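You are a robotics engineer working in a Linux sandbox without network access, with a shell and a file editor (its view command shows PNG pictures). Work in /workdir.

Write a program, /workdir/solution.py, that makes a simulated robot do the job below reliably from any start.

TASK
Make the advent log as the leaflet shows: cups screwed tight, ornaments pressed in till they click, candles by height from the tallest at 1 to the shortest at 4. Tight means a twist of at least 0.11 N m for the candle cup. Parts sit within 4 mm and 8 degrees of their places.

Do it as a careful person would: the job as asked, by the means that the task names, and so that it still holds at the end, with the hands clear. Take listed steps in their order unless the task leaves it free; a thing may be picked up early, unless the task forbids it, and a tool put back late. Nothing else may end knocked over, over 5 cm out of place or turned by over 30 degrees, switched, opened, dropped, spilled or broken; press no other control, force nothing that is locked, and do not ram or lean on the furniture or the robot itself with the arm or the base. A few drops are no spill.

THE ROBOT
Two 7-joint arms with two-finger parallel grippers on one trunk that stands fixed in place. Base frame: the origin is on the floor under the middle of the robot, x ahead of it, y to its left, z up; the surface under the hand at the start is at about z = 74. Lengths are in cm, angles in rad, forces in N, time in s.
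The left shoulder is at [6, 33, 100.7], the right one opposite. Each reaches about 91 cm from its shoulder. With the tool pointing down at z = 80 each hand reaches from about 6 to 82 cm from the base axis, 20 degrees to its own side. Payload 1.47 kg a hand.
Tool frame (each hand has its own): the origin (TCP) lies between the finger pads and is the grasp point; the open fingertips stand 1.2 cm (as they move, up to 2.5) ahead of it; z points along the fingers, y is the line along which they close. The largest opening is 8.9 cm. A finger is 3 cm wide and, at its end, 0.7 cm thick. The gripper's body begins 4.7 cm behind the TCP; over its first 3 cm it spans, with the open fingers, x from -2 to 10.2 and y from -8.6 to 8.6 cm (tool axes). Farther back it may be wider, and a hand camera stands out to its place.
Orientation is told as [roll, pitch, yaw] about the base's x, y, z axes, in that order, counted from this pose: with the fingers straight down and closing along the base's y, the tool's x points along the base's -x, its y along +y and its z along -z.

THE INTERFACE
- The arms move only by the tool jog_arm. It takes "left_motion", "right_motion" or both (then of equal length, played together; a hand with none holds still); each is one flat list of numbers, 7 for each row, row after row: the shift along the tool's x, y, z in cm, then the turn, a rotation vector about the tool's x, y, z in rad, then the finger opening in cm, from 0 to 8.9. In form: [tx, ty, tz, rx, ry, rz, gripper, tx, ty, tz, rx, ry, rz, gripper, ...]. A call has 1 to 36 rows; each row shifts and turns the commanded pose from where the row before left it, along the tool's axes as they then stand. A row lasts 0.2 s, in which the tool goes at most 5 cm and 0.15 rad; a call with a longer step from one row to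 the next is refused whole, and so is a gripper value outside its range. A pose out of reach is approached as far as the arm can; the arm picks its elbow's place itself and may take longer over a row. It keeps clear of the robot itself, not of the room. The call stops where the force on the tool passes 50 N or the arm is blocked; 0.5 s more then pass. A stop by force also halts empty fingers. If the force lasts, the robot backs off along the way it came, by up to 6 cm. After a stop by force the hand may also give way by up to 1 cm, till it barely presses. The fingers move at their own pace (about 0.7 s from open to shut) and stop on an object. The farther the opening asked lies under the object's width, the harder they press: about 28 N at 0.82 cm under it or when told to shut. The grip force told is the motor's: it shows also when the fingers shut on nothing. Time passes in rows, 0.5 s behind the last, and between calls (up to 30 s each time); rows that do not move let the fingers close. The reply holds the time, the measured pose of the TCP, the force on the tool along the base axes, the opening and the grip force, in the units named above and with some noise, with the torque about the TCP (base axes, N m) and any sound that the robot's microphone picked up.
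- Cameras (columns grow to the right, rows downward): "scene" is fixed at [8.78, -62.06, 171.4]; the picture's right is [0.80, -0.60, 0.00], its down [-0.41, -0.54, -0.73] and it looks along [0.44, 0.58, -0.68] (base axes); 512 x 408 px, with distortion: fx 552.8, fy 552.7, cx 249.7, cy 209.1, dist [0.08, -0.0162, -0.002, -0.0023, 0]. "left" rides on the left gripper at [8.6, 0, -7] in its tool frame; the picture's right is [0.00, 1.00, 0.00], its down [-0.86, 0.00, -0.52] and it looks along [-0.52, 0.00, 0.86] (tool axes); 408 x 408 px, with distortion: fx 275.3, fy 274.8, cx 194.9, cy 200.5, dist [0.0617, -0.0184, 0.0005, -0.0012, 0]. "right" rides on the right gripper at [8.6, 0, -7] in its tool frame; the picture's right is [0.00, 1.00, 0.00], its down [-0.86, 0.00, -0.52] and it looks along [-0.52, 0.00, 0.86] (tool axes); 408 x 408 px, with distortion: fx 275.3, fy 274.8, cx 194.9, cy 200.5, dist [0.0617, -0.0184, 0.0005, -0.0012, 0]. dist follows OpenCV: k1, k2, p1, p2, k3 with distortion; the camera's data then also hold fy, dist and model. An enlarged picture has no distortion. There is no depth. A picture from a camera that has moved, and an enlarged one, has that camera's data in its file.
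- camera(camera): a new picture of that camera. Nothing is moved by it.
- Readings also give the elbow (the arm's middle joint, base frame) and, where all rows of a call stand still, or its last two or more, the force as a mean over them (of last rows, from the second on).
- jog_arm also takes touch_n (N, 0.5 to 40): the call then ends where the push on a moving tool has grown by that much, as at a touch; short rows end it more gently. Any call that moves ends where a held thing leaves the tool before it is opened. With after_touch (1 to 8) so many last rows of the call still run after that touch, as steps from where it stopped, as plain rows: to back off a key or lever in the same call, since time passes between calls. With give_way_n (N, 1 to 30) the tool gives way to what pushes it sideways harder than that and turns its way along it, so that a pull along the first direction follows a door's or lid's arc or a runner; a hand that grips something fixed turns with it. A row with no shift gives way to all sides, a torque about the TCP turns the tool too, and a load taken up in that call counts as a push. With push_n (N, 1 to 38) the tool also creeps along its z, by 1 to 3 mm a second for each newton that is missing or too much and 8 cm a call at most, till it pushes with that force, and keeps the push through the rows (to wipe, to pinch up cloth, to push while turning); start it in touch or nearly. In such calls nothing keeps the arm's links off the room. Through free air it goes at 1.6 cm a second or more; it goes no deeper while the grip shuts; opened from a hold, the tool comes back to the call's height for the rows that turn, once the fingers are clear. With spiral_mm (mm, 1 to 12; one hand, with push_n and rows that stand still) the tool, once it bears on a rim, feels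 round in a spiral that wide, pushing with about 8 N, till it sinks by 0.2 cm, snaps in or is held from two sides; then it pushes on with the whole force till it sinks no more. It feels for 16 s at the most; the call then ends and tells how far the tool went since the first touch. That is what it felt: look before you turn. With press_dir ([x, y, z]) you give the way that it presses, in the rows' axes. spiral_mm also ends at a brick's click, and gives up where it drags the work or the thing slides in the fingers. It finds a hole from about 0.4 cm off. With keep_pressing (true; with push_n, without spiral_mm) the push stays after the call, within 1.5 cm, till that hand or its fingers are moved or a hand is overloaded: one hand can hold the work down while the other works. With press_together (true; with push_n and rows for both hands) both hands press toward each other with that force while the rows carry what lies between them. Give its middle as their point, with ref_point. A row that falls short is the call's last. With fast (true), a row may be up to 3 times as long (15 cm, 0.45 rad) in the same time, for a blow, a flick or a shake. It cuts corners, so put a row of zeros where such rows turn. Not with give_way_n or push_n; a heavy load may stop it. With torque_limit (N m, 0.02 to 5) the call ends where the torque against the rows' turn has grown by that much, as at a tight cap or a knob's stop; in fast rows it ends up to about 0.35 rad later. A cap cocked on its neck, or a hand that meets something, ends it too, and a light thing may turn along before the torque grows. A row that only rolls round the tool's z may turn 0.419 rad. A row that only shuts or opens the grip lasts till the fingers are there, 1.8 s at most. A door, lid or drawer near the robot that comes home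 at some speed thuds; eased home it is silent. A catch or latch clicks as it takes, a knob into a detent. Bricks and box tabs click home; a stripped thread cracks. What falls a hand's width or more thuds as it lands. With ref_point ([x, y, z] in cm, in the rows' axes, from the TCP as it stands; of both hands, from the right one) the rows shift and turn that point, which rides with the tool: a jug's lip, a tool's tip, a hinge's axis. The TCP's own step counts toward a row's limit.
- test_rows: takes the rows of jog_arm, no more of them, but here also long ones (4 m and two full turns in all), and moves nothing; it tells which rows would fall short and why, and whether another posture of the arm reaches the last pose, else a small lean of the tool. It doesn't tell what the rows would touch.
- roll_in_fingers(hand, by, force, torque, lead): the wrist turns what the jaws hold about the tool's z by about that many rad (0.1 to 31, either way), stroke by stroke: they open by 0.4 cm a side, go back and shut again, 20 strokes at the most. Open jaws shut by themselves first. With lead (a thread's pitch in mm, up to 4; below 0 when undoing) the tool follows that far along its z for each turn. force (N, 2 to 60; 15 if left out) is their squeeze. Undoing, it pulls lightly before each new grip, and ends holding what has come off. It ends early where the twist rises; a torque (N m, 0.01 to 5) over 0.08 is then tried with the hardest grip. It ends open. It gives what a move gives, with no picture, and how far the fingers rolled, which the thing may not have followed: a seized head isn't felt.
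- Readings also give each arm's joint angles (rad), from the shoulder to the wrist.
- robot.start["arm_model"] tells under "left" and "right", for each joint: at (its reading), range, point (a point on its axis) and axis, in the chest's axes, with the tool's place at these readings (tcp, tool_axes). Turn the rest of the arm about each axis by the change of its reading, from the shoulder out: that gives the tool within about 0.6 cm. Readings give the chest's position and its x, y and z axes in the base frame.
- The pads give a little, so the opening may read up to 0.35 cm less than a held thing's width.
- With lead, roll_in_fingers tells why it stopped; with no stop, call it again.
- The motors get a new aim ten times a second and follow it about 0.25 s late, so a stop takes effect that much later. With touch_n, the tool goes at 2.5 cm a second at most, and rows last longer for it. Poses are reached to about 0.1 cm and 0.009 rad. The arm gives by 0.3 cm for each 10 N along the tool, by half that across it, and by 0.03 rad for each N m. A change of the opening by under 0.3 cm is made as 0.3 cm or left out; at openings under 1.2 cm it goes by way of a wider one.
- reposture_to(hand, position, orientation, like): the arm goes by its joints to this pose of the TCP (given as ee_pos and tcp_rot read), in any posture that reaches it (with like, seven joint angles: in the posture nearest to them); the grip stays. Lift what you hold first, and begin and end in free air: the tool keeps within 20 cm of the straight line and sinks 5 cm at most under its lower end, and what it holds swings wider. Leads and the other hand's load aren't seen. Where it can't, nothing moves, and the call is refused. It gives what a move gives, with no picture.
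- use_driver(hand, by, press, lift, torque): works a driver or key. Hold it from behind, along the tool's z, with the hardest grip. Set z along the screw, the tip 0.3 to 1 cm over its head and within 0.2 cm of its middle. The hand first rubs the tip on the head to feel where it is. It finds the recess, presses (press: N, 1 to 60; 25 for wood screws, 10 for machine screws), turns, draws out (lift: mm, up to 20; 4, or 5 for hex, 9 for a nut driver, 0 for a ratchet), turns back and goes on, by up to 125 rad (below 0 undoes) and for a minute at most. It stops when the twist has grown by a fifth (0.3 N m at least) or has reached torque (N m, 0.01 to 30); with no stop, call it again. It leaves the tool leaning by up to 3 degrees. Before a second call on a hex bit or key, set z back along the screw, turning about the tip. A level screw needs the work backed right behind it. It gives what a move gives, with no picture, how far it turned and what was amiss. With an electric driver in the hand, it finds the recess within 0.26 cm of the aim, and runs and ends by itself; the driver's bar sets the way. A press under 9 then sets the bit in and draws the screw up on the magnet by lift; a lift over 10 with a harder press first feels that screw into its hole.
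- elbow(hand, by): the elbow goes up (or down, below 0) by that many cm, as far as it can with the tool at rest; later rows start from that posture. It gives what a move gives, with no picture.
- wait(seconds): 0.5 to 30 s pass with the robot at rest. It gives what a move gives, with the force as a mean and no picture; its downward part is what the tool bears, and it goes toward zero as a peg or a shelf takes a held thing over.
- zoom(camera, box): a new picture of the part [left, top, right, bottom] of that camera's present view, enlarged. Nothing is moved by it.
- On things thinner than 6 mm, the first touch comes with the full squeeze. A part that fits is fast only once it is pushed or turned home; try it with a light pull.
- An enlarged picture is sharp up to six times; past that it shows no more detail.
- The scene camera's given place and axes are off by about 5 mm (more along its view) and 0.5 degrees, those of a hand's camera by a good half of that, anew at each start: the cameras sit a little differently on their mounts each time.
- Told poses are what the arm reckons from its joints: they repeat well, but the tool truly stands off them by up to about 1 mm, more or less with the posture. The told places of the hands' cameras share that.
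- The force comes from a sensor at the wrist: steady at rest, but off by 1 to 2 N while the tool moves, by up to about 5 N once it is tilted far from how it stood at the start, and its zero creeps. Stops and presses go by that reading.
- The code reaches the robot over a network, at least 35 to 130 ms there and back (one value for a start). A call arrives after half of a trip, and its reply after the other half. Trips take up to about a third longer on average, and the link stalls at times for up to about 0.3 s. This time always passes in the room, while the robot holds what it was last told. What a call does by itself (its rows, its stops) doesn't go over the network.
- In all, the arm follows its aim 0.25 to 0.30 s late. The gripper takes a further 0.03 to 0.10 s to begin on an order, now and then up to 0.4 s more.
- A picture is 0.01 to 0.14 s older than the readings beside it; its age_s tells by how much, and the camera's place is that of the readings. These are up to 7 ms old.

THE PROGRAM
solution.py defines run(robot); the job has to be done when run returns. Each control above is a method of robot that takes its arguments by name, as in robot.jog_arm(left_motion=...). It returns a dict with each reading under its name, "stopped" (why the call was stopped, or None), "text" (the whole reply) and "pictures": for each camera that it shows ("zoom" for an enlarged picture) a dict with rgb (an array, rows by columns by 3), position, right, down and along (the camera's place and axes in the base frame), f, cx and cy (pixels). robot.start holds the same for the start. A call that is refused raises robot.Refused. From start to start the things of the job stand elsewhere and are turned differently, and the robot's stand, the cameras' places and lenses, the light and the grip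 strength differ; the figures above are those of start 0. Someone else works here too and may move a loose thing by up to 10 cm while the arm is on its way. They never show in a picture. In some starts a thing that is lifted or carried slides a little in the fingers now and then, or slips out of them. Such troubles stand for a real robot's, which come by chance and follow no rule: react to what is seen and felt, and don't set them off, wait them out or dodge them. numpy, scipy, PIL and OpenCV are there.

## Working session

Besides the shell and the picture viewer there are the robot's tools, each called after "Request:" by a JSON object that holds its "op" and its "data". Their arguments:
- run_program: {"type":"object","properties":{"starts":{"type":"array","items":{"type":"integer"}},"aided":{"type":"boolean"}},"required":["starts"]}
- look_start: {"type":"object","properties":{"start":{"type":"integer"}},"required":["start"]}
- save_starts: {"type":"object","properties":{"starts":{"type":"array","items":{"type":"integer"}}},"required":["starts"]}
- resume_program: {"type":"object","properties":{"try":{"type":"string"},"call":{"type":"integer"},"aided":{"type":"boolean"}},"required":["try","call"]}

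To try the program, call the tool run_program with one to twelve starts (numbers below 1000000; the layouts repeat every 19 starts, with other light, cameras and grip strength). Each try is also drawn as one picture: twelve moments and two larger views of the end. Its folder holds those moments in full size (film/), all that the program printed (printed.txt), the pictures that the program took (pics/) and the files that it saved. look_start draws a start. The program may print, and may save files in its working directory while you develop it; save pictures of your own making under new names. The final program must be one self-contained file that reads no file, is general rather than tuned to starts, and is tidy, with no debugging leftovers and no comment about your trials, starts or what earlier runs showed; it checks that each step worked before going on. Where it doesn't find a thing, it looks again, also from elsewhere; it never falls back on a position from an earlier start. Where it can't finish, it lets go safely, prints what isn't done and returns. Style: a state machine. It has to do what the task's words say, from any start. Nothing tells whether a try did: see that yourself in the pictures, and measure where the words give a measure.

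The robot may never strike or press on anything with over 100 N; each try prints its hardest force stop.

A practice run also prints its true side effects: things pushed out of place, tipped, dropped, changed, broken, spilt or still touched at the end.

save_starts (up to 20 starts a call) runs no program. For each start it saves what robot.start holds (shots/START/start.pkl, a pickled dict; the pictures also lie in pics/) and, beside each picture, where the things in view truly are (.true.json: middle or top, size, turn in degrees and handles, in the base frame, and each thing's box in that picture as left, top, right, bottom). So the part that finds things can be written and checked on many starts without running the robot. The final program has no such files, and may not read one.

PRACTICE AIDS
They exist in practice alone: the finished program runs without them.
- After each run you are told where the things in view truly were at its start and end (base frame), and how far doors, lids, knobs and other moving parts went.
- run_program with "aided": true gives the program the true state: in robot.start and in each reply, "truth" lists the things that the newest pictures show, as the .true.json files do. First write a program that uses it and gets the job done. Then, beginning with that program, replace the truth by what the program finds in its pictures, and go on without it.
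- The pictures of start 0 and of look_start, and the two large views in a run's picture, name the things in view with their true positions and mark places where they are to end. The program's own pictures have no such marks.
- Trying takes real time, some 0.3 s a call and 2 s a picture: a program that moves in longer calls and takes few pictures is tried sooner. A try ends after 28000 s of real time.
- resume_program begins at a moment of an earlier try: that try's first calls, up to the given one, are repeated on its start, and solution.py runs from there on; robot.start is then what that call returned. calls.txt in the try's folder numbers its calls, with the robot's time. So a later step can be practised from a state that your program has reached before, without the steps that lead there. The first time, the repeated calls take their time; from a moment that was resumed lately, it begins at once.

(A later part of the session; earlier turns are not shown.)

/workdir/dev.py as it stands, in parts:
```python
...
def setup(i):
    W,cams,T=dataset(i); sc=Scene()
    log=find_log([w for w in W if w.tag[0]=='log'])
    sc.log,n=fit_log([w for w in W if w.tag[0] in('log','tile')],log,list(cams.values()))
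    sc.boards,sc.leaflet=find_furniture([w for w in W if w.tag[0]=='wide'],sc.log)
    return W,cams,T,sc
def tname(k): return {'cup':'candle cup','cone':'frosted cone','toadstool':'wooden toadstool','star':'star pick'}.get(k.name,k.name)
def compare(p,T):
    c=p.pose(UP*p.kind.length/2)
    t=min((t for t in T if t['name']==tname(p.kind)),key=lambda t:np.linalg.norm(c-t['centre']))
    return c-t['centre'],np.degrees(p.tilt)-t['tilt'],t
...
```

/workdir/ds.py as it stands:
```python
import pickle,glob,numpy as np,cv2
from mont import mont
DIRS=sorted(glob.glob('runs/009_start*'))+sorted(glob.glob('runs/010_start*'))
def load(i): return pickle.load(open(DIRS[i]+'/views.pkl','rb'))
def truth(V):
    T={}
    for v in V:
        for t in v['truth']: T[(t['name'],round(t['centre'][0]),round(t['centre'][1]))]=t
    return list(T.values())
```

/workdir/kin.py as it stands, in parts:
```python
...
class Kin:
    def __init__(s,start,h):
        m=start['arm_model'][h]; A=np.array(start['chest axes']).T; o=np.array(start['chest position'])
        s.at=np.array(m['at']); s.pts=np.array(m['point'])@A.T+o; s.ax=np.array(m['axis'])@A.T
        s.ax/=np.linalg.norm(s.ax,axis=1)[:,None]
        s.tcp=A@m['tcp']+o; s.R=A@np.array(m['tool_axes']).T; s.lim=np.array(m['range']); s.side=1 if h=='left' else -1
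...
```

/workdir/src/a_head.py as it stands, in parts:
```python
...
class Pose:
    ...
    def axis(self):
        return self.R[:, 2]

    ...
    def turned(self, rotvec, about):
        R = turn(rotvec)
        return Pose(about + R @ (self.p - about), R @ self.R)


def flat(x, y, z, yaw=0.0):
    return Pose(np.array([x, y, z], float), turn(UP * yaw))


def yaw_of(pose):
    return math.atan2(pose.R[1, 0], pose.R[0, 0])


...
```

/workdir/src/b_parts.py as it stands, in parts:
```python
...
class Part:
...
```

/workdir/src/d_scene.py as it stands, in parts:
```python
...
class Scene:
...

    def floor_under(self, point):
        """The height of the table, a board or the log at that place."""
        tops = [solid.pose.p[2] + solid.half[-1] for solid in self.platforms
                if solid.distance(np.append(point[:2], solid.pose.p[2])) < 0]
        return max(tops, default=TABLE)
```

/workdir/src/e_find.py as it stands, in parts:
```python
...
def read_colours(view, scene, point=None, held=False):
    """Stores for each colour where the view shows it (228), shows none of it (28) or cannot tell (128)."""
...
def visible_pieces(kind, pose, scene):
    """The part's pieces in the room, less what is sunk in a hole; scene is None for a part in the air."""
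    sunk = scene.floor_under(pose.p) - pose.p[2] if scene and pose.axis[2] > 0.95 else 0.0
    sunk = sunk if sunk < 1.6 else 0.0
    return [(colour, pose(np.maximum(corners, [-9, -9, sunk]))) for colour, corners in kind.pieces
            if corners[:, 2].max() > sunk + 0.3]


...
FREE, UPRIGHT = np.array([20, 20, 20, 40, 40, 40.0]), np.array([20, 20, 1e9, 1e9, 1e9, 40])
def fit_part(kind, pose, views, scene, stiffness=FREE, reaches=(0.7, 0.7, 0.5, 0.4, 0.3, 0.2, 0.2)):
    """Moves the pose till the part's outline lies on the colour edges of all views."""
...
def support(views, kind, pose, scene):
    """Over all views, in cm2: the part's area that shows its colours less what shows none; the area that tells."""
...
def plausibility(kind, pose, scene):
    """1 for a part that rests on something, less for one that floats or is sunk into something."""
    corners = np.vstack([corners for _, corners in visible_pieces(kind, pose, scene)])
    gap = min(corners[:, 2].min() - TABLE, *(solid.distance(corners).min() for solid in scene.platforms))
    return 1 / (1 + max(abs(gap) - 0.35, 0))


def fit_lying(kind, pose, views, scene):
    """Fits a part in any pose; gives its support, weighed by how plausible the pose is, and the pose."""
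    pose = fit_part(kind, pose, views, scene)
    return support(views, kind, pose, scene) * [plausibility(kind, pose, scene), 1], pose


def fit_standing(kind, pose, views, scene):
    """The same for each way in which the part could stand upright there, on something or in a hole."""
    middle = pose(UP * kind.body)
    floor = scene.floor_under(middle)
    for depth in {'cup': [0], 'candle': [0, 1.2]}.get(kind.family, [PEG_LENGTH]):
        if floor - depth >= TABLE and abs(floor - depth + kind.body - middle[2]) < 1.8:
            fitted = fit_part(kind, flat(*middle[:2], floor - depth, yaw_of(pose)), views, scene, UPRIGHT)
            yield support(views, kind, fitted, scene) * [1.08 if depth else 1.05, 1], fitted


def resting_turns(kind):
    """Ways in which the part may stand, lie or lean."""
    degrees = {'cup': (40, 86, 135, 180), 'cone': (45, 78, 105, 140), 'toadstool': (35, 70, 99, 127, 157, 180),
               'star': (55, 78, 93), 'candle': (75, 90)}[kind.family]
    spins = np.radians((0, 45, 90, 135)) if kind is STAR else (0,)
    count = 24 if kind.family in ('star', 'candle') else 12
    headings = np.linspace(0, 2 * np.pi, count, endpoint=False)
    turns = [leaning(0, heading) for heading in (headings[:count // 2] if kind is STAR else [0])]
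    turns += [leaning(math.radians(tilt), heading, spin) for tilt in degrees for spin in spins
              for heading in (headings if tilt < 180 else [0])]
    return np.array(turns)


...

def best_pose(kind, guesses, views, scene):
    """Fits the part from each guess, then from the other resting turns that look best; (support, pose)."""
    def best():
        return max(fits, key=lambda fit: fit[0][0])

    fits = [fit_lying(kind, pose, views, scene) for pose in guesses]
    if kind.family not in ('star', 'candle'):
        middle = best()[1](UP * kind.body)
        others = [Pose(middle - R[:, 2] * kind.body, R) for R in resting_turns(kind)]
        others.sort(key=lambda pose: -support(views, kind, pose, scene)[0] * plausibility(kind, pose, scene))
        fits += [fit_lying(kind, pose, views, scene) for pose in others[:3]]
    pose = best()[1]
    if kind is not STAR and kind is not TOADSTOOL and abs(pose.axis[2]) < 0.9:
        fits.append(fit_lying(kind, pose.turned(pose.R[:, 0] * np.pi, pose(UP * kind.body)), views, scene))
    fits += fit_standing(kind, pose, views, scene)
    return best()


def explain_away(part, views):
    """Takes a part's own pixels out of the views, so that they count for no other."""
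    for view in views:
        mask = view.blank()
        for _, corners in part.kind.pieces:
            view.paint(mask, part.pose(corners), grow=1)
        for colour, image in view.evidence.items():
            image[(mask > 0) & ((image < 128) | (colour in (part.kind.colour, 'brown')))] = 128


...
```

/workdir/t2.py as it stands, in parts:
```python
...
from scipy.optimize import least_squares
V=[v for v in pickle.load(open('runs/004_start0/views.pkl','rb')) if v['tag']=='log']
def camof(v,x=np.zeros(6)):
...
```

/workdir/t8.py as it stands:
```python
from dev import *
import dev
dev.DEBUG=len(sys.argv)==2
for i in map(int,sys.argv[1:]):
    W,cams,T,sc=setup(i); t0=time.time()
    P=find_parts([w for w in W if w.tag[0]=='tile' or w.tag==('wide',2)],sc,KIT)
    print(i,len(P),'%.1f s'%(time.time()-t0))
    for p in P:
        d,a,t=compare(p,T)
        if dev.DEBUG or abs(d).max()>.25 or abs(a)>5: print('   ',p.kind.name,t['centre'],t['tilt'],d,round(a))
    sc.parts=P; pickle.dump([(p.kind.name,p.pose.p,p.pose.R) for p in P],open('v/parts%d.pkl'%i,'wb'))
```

View /workdir/v/a.png

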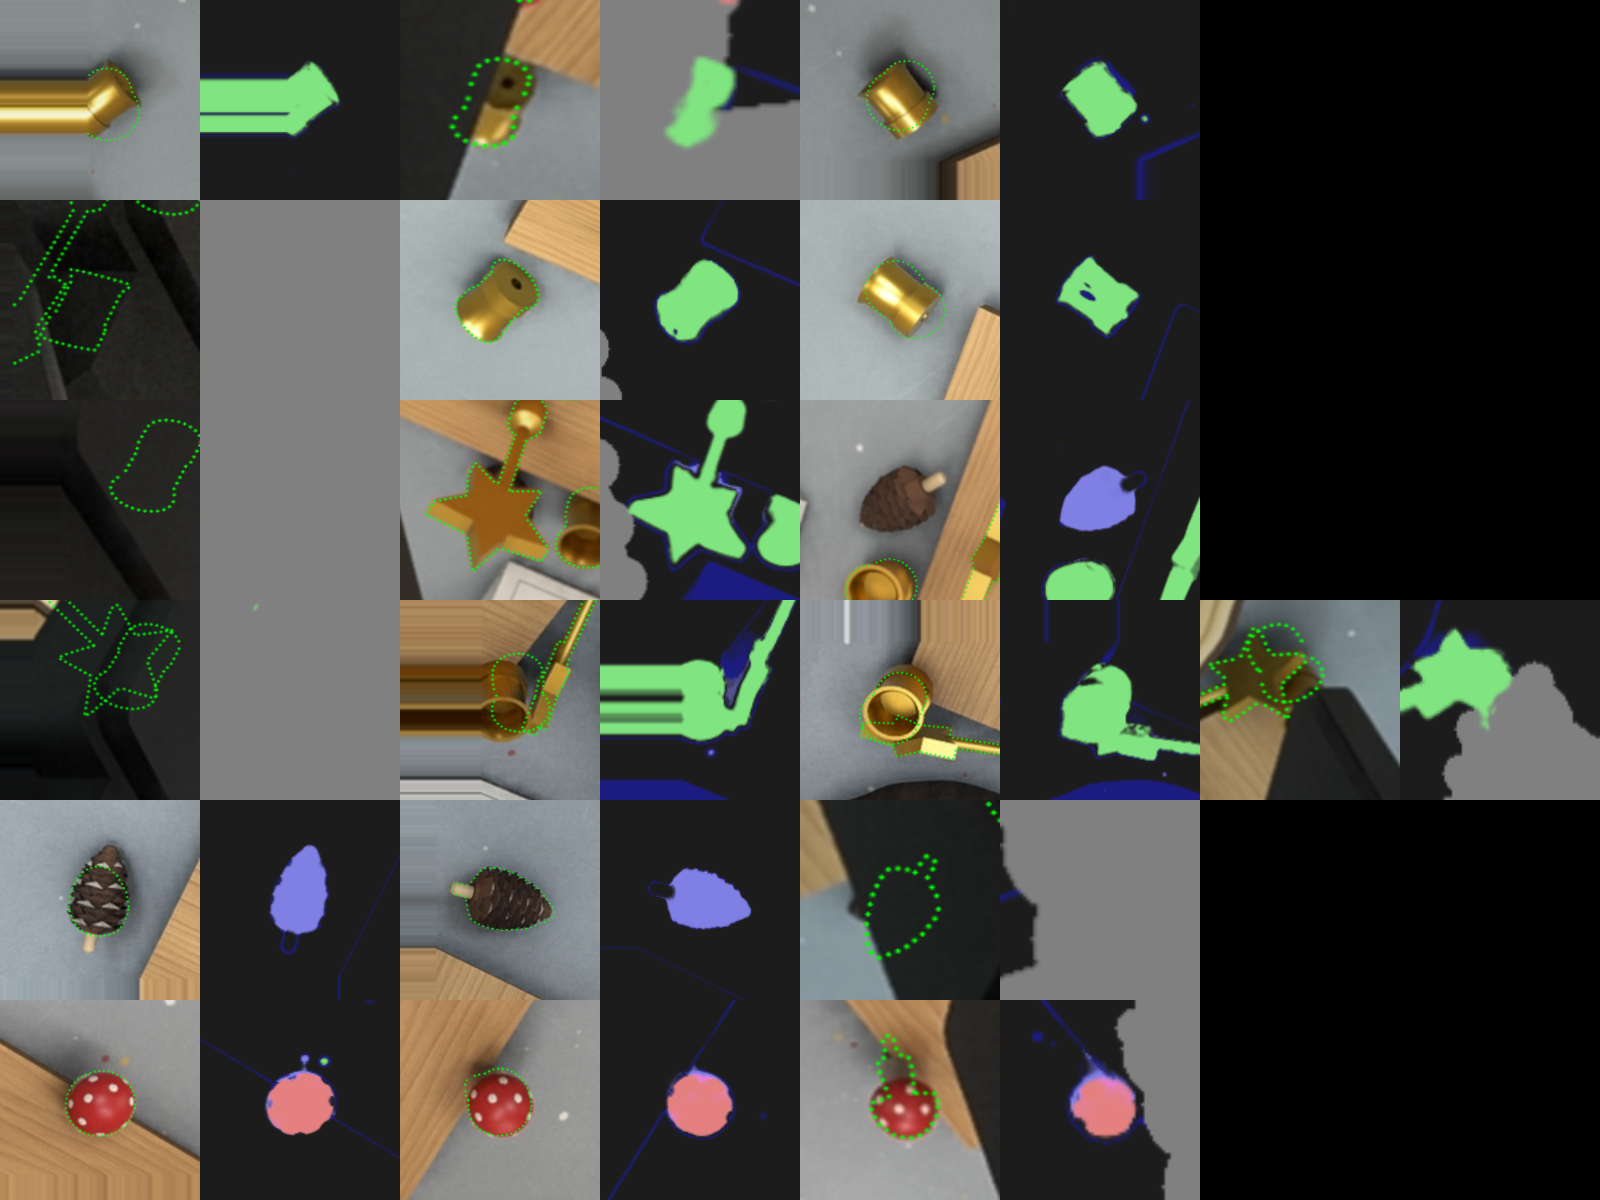

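```bash
cd /workdir; python3 - <<'E'
s=open('src/d_scene.py').read()
s=s.replace('''    def floor_under(self, point):
        """The height of the table, a board or the log at that place."""''','''    def floor_under(self, point, margin=0.0):
        """The height of the table, a board or the log at that place, or within the margin of it."""''').replace("solid.pose.p[2])) < 0]","solid.pose.p[2])) < margin]")
open('src/d_scene.py','w').write(s)
s=open('src/e_find.py').read()
s=s.replace("scene.floor_under(pose.p) - pose.p[2] if","scene.floor_under(pose.p, 0.3) - pose.p[2] if")
a=s.index("def fit_standing("); b=s.index("def resting_turns")
s=s[:a]+'''def fit_standing(kind, pose, views, scene):
    """The same for each way in which the part could stand upright there, on something or in a hole."""
    middle = pose(UP * kind.body)
    floors = {scene.floor_under(middle, margin) for margin in (-0.5, 1.0)}
    for floor, depth in itertools.product(floors, {'cup': [0], 'candle': [0, 1.2]}.get(kind.family, [PEG_LENGTH])):
        if floor - depth >= TABLE and abs(floor - depth + kind.body - middle[2]) < 1.8:
            fitted = fit_part(kind, flat(*middle[:2], floor - depth, yaw_of(pose)), views, scene, UPRIGHT)
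            yield support(views, kind, fitted, scene) * [1.08 if depth else 1.04, 1], fitted


'''+s[b:]
a=s.index("def best_pose("); b=s.index("def explain_away")
s=s[:a]+'''def best_pose(kind, guesses, views, scene):
    """Fits the part from each guess, then from the other resting turns that look best; (support, pose)."""
    def best():
        return max(fits, key=lambda fit: fit[0][0])

    def merit(pose):
        return -support(views, kind, pose, scene)[0] * plausibility(kind, pose, scene)

    fits = [fit_lying(kind, pose, views, scene) for pose in guesses]
    if kind.family not in ('star', 'candle'):
        middle = best()[1](UP * kind.body)
        others = sorted((Pose(middle - R[:, 2] * kind.body, R) for R in resting_turns(kind)), key=merit)
        others = sorted((fit_part(kind, pose, views, scene, FREE, (1.0, 0.7)) for pose in others[:10]), key=merit)
        fits += [fit_lying(kind, pose, views, scene) for pose in others[:2]]
    pose = best()[1]
    if kind is not STAR and kind is not TOADSTOOL:
        fits.append(fit_lying(kind, pose.turned(pose.R[:, 0] * np.pi, pose(UP * kind.body)), views, scene))
    fits += fit_standing(kind, pose, views, scene)
    return best()


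'''+s[b:]
open('src/e_find.py','w').write(s)
E
(python3 t8.py 0 1 2 3 4 5 6 7 8 > v/o1.txt &  python3 t8.py 9 10 11 12 13 14 15 16 17 18 > v/o2.txt; wait); cat v/o1.txt v/o2.txt
cat > t11.py <<'E'
from dev import *
# close-up re-identification from truth centre
K={tname(k):k for k in KIT}
for i in map(int,sys.argv[1:]):
    W,cams,T,sc=setup(i)
    for t in T:
        if t['name'] not in K: continue
        k=K[t['name']]; c=np.array(t['centre'])
        if k is STAR or k.family=='candle': continue
        vs=[read_colours(w,sc,c) for w in W if w.tag[0]=='part' and np.linalg.norm(np.array(w.tag[3])-c)<.5]
        t0=time.time(); s,p=best_pose(k,[flat(*(c-UP*k.length/2))],vs,sc)
        d,a,_=compare(Part(k,p),T)
        if k is CUP:
            s2,_=fit_lying(k,p.turned(p.R[:,0]*np.pi,p(UP*k.body)),vs,sc)
            if t['tilt']: print('   flip',i,t['tilt'],round(a),s,s2[0]/s[0])
        if abs(d).max()>.25 or abs(a)>5: print(i,k.name,t['centre'],t['tilt'],d,round(a),s,'%.1f'%(time.time()-t0))
E
(python3 t11.py 0 1 2 3 4 5 6 7 8 > v/o1.txt &  python3 t11.py 9 10 11 12 13 14 15 16 17 18 > v/o2.txt; wait); cat v/o1.txt v/o2.txt
```

```text
0 13 5.2 s
1 13 6.1 s
2 13 5.7 s
3 13 6.0 s
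    cup [68.3, -43.8, 75.4] 86 [ 0.004 -0.069  0.162] -5
4 13 5.7 s
5 13 5.6 s
    short candle [63.1, 32.1, 77.7] 0 [ 0.105  0.074 -0.163] 178
6 12 5.1 s
    cone [78.2, -30.0, 75.5] 106 [ 5.781 16.423  0.393] -55
7 13 4.1 s
    short candle [71.0, 42.1, 77.7] 0 [ 0.121 -0.013 -0.172] 180
8 13 4.3 s
9 13 5.0 s
10 13 4.3 s
11 13 3.8 s
12 13 5.5 s
    cup [70.5, -17.2, 77.0] 0 [ 0.17   1.348 -1.6  ] 0
13 13 4.1 s
14 13 5.6 s
15 13 4.8 s
    short candle [72.3, 32.3, 77.7] 0 [ 0.304 -0.135 -0.2  ] 0
16 13 5.4 s
17 13 5.3 s
18 13 5.1 s
   flip 1 89 -1 [23.646 27.079] 0.9627727582419132
   flip 1 86 -1 [21.446 25.222] 0.939822114982755
   flip 2 86 -1 [22.809 26.384] 0.9495627365525381
   flip 3 86 1 [21.789 23.837] 0.9650092361794214
   flip 3 86 -4 [14.857 17.191] 0.9372700067193679
3 toadstool [43.9, -24.7, 76.3] 157 [ 0.028  0.358 -1.032] -93 [ 8.314 17.344] 0.2
   flip 4 86 -1 [15.632 18.188] 0.9733104560431609
   flip 5 86 0 [23.625 26.73 ] 0.9474610249258981
6 cone [83.0, -43.2, 75.5] 106 [-0.327  0.015  0.233] -48 [8.875 9.946] 0.1
   flip 7 86 -4 [15.149 16.927] 0.9488665049092649
   flip 8 86 -1 [14.676 17.207] 0.9724623517377937
   flip 9 86 1 [23.138 26.622] 0.9548567194588933
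   flip 10 86 1 [22.967 27.132] 0.9498027479191735
   flip 11 86 -1 [19.374 21.956] 0.9499630607749968
   flip 13 86 0 [13.49  15.512] 0.9508730327036011
   flip 13 39 1 [24.475 26.925] 0.9432193482991763
   flip 14 86 1 [24.973 27.126] 0.9608899536195292
   flip 14 89 -3 [21.499 25.438] 0.958792571027296
   flip 15 86 -2 [23.843 25.641] 0.9706183184842682
   flip 16 86 2 [25.671 29.1  ] 0.956496833738864
   flip 16 43 1 [23.516 25.056] 0.9468124296932832
   flip 17 89 -1 [24.445 27.753] 0.9886887583214204
   flip 18 86 -2 [23.748 24.891] 0.9688305091442324
```

```bash
cd /workdir; python3 - <<'E'
s=open('src/e_find.py').read()
s=s.replace("if kind is not STAR and kind is not TOADSTOOL:","if kind is CUP or (kind.family in ('cone', 'candle') and abs(pose.axis[2]) < 0.8):")
open('src/e_find.py','w').write(s)
import pickle,numpy as np
np.set_printoptions(precision=2,suppress=True,linewidth=170)
S=pickle.load(open('shots/0/start.pkl','rb'))
for h in ('left','right'):
    m=S['arm_model'][h]; print(h,{k:np.array(v).tolist() for k,v in m.items()})
for f in ('runs/004_start0/views.pkl','runs/005_start0/views.pkl'):
    last=None
    for v in pickle.load(open(f,'rb')):
        h=v['hand']
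        if h+'_q' in v: s=(h,v[h+'_pos'],v[h+'_rot'],v[h+'_q'])
        else: s=(h,v.get('pos'),v.get('rot'),v.get('q'))
        if s!=last: print(s)
        last=s
E
ls runs/008_start19; cat runs/008_start19/calls.txt | head -20; grep -h tilt -m3 runs/008_start*/printed.txt | head; grep -h "truth\|snap" runs/008_start*/printed.txt | cut -c1-200 | head -50
```

```text
left {'at': [-0.71017, -0.6456, -0.10105, 2.41798, -0.06196, 1.36677, 2.36143], 'range': [[-3.05433, 3.05433], [-2.02458, 2.05949], [-3.05433, 3.05433], [-0.05236, 3.15905], [-3.05433, 3.05433], [-1.65806, 3.10669], [-3.05433, 3.05433]], 'point': [[6.0, 33.0, 0.0], [6.0, 33.0, 0.0], [-7.37, 21.51, 23.4], [-4.55, 24.63, 26.55], [20.11, 49.62, 27.2], [20.11, 49.62, 27.2], [25.52, 54.96, 17.5]], 'axis': [[0.0, 0.0, -1.0], [-0.652, 0.7582, 0.0], [0.4562, 0.3923, -0.7987], [-0.7098, 0.7017, -0.0607], [-0.6972, -0.6878, 0.2022], [-0.7023, 0.7119, -0.0001], [-0.0004, -0.0002, 1.0]], 'slides': [False, False, False, False, False, False, False], 'tcp': [25.53, 54.97, 2.52], 'tool_axes': [[-1.0, 0.0015, -0.0004], [0.0015, 1.0, 0.0002], [0.0004, 0.0002, -1.0]]}
right {'at': [-0.80529, -0.26738, 0.12828, 1.9909, 0.03473, 1.41616, 2.45376], 'range': [[-3.05433, 3.05433], [-2.02458, 2.05949], [-3.05433, 3.05433], [-0.05236, 3.15905], [-3.05433, 3.05433], [-1.65806, 3.10669], [-3.05433, 3.05433]], 'point': [[6.0, -33.0, 0.0], [6.0, -33.0, 0.0], [0.64, -27.42, 28.26], [4.6, -30.57, 29.63], [31.86, -52.59, 32.01], [31.86, -52.59, 32.01], [37.73, -57.4, 22.31]], 'axis': [[0.0, 0.0, 1.0], [0.7211, 0.6928, 0.0], [-0.1831, 0.1906, 0.9645], [0.6297, 0.7761, -0.0338], [0.764, -0.6266, -0.1541], [0.6342, 0.7731, 0.0006], [0.0003, 0.0005, -1.0]], 'slides': [False, False, False, False, False, False, False], 'tcp': [37.74, -57.39, 7.33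], 'tool_axes': [[-1.0, -0.0008, -0.0003], [-0.0008, 1.0, 0.0005], [0.0003, 0.0005, -1.0]]}
('right', [60.84, 2.04, 97.23], [0.003, 0.0, 0.696], [0.475, 0.679, 0.159, 1.073, -0.098, 1.396, 3.061])
('right', [66.08, -0.41, 97.22], [0.002, 0.002, 1.572], [0.412, 0.937, 0.246, 0.639, -0.199, 1.583, 2.128])
('right', [66.68, -0.23, 97.07], [-0.002, 0.0, 1.663], [0.45, 1.072, 0.218, 0.391, -0.194, 1.686, 2.012])
('right', [63.32, 1.67, 89.35], [0.005, -0.241, 1.052], [0.319, 0.614, 0.25, 1.485, -0.019, 0.853, 2.609])
('right', [66.09, 3.75, 90.3], [0.0, 0.007, 1.569], [0.478, 1.066, 0.229, 0.604, -0.206, 1.489, 2.18])
('left', [60.87, 10.98, 97.13], [0.0, 0.007, -0.696], [-0.079, 0.487, 0.606, 1.464, -0.283, 1.286, 2.998])
('left', [66.04, 13.4, 97.21], [0.002, 0.006, -1.576], [-0.127, 0.682, 0.707, 1.208, -0.435, 1.398, 2.105])
('left', [71.13, 12.05, 96.79], [-0.004, -0.051, -2.265], [0.175, 1.115, 0.672, 0.37, -0.555, 1.745, 1.288])
('left', [63.36, 11.31, 89.28], [-0.004, -0.241, -1.051], [-0.262, 0.522, 0.675, 1.749, -0.216, 0.799, 2.546])
('left', [65.99, 9.32, 90.29], [0.003, 0.007, -1.564], [-0.023, 0.752, 0.618, 1.274, -0.438, 1.248, 2.182])
('left', [32.2, 17.74, 109.76], [-0.005, -1.028, -1.224], [-0.408, -1.058, 0.127, 2.744, 1.14, 1.525, 1.464])
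('left', [32.23, 17.76, 109.74], [-0.005, -1.028, -1.225], [-0.408, -1.056, 0.126, 2.742, 1.14, 1.525, 1.463])
('left', [32.23, 17.77, 109.74], [-0.005, -1.028, -1.225], [-0.408, -1.056, 0.126, 2.742, 1.14, 1.525, 1.463])
('left', [32.23, 17.77, 109.74], [-0.005, -1.028, -1.225], [-0.408, -1.056, 0.126, 2.744, 1.14, 1.525, 1.463])
('right', [72.68, -10.52, 91.98], [0.0, -0.002, 1.567], [0.201, 1.112, 0.482, 0.506, -0.426, 1.574, 2.0])
('left', [45.17, 8.11, 88.68], [-0.005, -0.768, -0.347], [-0.323, 0.082, 1.218, 2.672, 1.035, -0.499, 2.524])
('left', [45.18, 8.11, 88.68], [-0.005, -0.768, -0.347], [-0.323, 0.082, 1.218, 2.672, 1.035, -0.499, 2.524])
('left', [45.16, 8.11, 88.69], [-0.005, -0.768, -0.347], [-0.323, 0.082, 1.218, 2.672, 1.035, -0.499, 2.524])
('left', [45.17, 8.11, 88.68], [-0.005, -0.768, -0.347], [-0.321, 0.082, 1.218, 2.672, 1.035, -0.499, 2.524])
('right', [59.73, -10.96, 91.93], [-0.002, -0.002, 1.573], [0.529, 0.412, -0.168, 1.642, 0.077, 1.089, 1.908])
('left', [45.17, 8.11, 88.68], [-0.005, -0.768, -0.347], [-0.321, 0.082, 1.218, 2.672, 1.035, -0.499, 2.524])
('left', [45.12, 8.11, 88.72], [-0.003, -0.768, -0.347], [-0.321, 0.082, 1.218, 2.672, 1.035, -0.499, 2.524])
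('left', [45.19, 8.12, 88.69], [-0.005, -0.768, -0.347], [-0.321, 0.082, 1.218, 2.672, 1.035, -0.499, 2.524])
('right', [66.23, -10.66, 92.12], [0.0, 0.003, 1.572], [0.468, 0.651, -0.164, 1.265, 0.103, 1.234, 1.871])
('left', [45.19, 8.12, 88.69], [-0.005, -0.768, -0.347], [-0.321, 0.082, 1.218, 2.672, 1.035, -0.499, 2.524])
('left', [45.15, 8.12, 88.71], [-0.005, -0.768, -0.347], [-0.321, 0.082, 1.218, 2.672, 1.035, -0.499, 2.524])
('left', [45.18, 8.11, 88.69], [-0.005, -0.768, -0.347], [-0.321, 0.082, 1.218, 2.672, 1.035, -0.499, 2.524])
calls.txt
film
film.png
pics
printed.txt
solution.py
1 5.5 s reposture_to
2 11.0 s reposture_to
3 13.1 s reposture_to
4 14.7 s jog_arm
5 16.6 s jog_arm
6 18.8 s jog_arm
7 21.2 s jog_arm
8 21.2 s camera
9 23.7 s jog_arm
10 23.8 s camera
11 24.9 s jog_arm
12 25.0 s camera
13 26.2 s jog_arm
14 26.3 s camera
   truth [([58.0, 41.0, 77.0], 76.0, 0), ([61.2, 11.0, 80.1], -46.0, 0), ([72.7, -10.5, 77.0], 92.0, 0), ([76.2, -25.0, 77.0], -107.0, 0)]
   truth [([58.0, 41.0, 77.0], 76.0, 0), ([61.2, 11.0, 80.0], -6.0, 0), ([72.7, -10.5, 77.0], 92.0, 0), ([76.2, -25.0, 77.0], -107.0, 0)]
   truth [([58.0, 41.0, 77.0], 76.0, 0), ([61.2, 11.0, 80.0], 32.0, 0), ([72.7, -10.5, 77.0], 92.0, 0), ([76.2, -25.0, 77.0], -107.0, 0)]
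   truth [([58.0, 41.0, 77.0], 76.0, 0), ([61.2, 11.0, 79.9], -82.0, 0), ([72.7, -10.5, 77.0], 92.0, 0), ([76.2, -25.0, 77.0], -107.0, 0)]
   truth [([61.2, 10.9, 82.3], 86.0, 3)]
   truth [([61.2, 11.0, 82.2], 87.0, 0)]
   truth [([57.9, 41.0, 77.0], 76.0, 0), ([61.2, 11.1, 80.2], -76.0, 0), ([72.7, -10.5, 77.0], 92.0, 0), ([76.2, -24.9, 77.0], -107.0, 0)]
   truth [([57.9, 41.0, 77.0], 76.0, 0), ([61.1, 11.1, 79.9], -76.0, 0), ([72.7, -10.5, 77.0], 92.0, 0), ([76.2, -24.9, 77.0], -107.0, 0)]
   truth [([58.3, 6.3, 81.5], -88.0, 1), ([66.7, -22.7, 77.2], -88.0, 0)]
s 46.2 [58.26, 6.21, 82.12] [-0.002, -0.005, 1.576] F [-7.0, -2.2, 13.6] T [-0.03, 0.18, -0.02] w 2.88 ['heard: snap']
   truth [([58.3, 6.3, 80.2], -88.0, 1), ([66.7, -22.7, 77.2], -88.0, 0)]
   truth [([58.3, 6.3, 80.2], -88.0, 0), ([66.7, -22.7, 77.2], -88.0, 0)]
   truth [([66.0, 6.5, 76.6], -88.0, 0), ([93.2, 2.5, 87.3], -91.0, 0)]
   truth [([66.0, 6.5, 76.6], -88.0, 0), ([93.2, 2.5, 87.3], -91.0, 0)]
   truth [([66.0, 6.5, 76.6], -88.0, 0), ([93.2, 2.5, 87.3], -91.0, 0)]
   truth [([66.0, 6.5, 76.6], -88.0, 0), ([93.2, 2.5, 87.3], -91.0, 0)]
   truth [([66.4, -1.3, 81.1], -87.0, 3), ([60.1, -23.0, 76.8], -88.0, 0)]
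s 47.2 [66.43, -1.36, 81.95] [0.004, 0.002, 1.569] F [5.3, -0.2, 16.5] T [0.02, -0.18, -0.01] w 3.24 ['heard: snap']
   truth [([66.4, -1.4, 79.8], -85.0, 4), ([60.1, -23.0, 76.8], -88.0, 0)]
   truth [([66.4, -1.4, 79.8], -85.0, 4), ([60.1, -23.0, 76.8], -88.0, 0)]
   truth [([58.5, 6.0, 81.5], -88.0, 0), ([66.6, -22.7, 77.2], -88.0, 0)]
spiral 27.6 [58.24, 6.22, 81.26] [0.0, -0.005, 1.557] F [1.0, 0.4, 0.0] T [-0.01, -0.02, -0.01] w 2.85 ['the right tool went since the first touch: [-0.19, 0.12, -1.95]', 'heard: snap', 'stopped in ro
   truth [([58.3, 6.2, 80.2], -86.0, 0), ([66.6, -22.7, 77.2], -88.0, 0)]
   truth [([58.3, 6.2, 80.2], -86.0, 0), ([66.6, -22.7, 77.2], -88.0, 0)]
   truth [([66.5, -1.5, 81.1], -88.0, 0), ([60.2, -23.0, 76.8], -88.0, 0)]
spiral 32.9 [66.31, -1.27, 81.77] [-0.009, -0.007, 1.564] F [0.6, 0.8, -1.7] T [0.01, -0.04, 0.0] w 3.24 ['the right tool went since the first touch: [-0.26, 0.16, -1.68]', 'heard: snap', 'stopped in 
   truth [([66.3, -1.3, 79.8], -85.0, 0), ([60.2, -23.0, 76.8], -88.0, 0)]
   truth [([66.3, -1.3, 79.8], -85.0, 0), ([60.2, -23.0, 76.8], -88.0, 0)]
   truth [([58.2, 6.2, 84.3], -88.0, 0)]
   truth [([58.3, 6.3, 82.9], -88.0, 0)]
   truth [([58.3, 6.3, 82.9], -88.0, 0)]
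```

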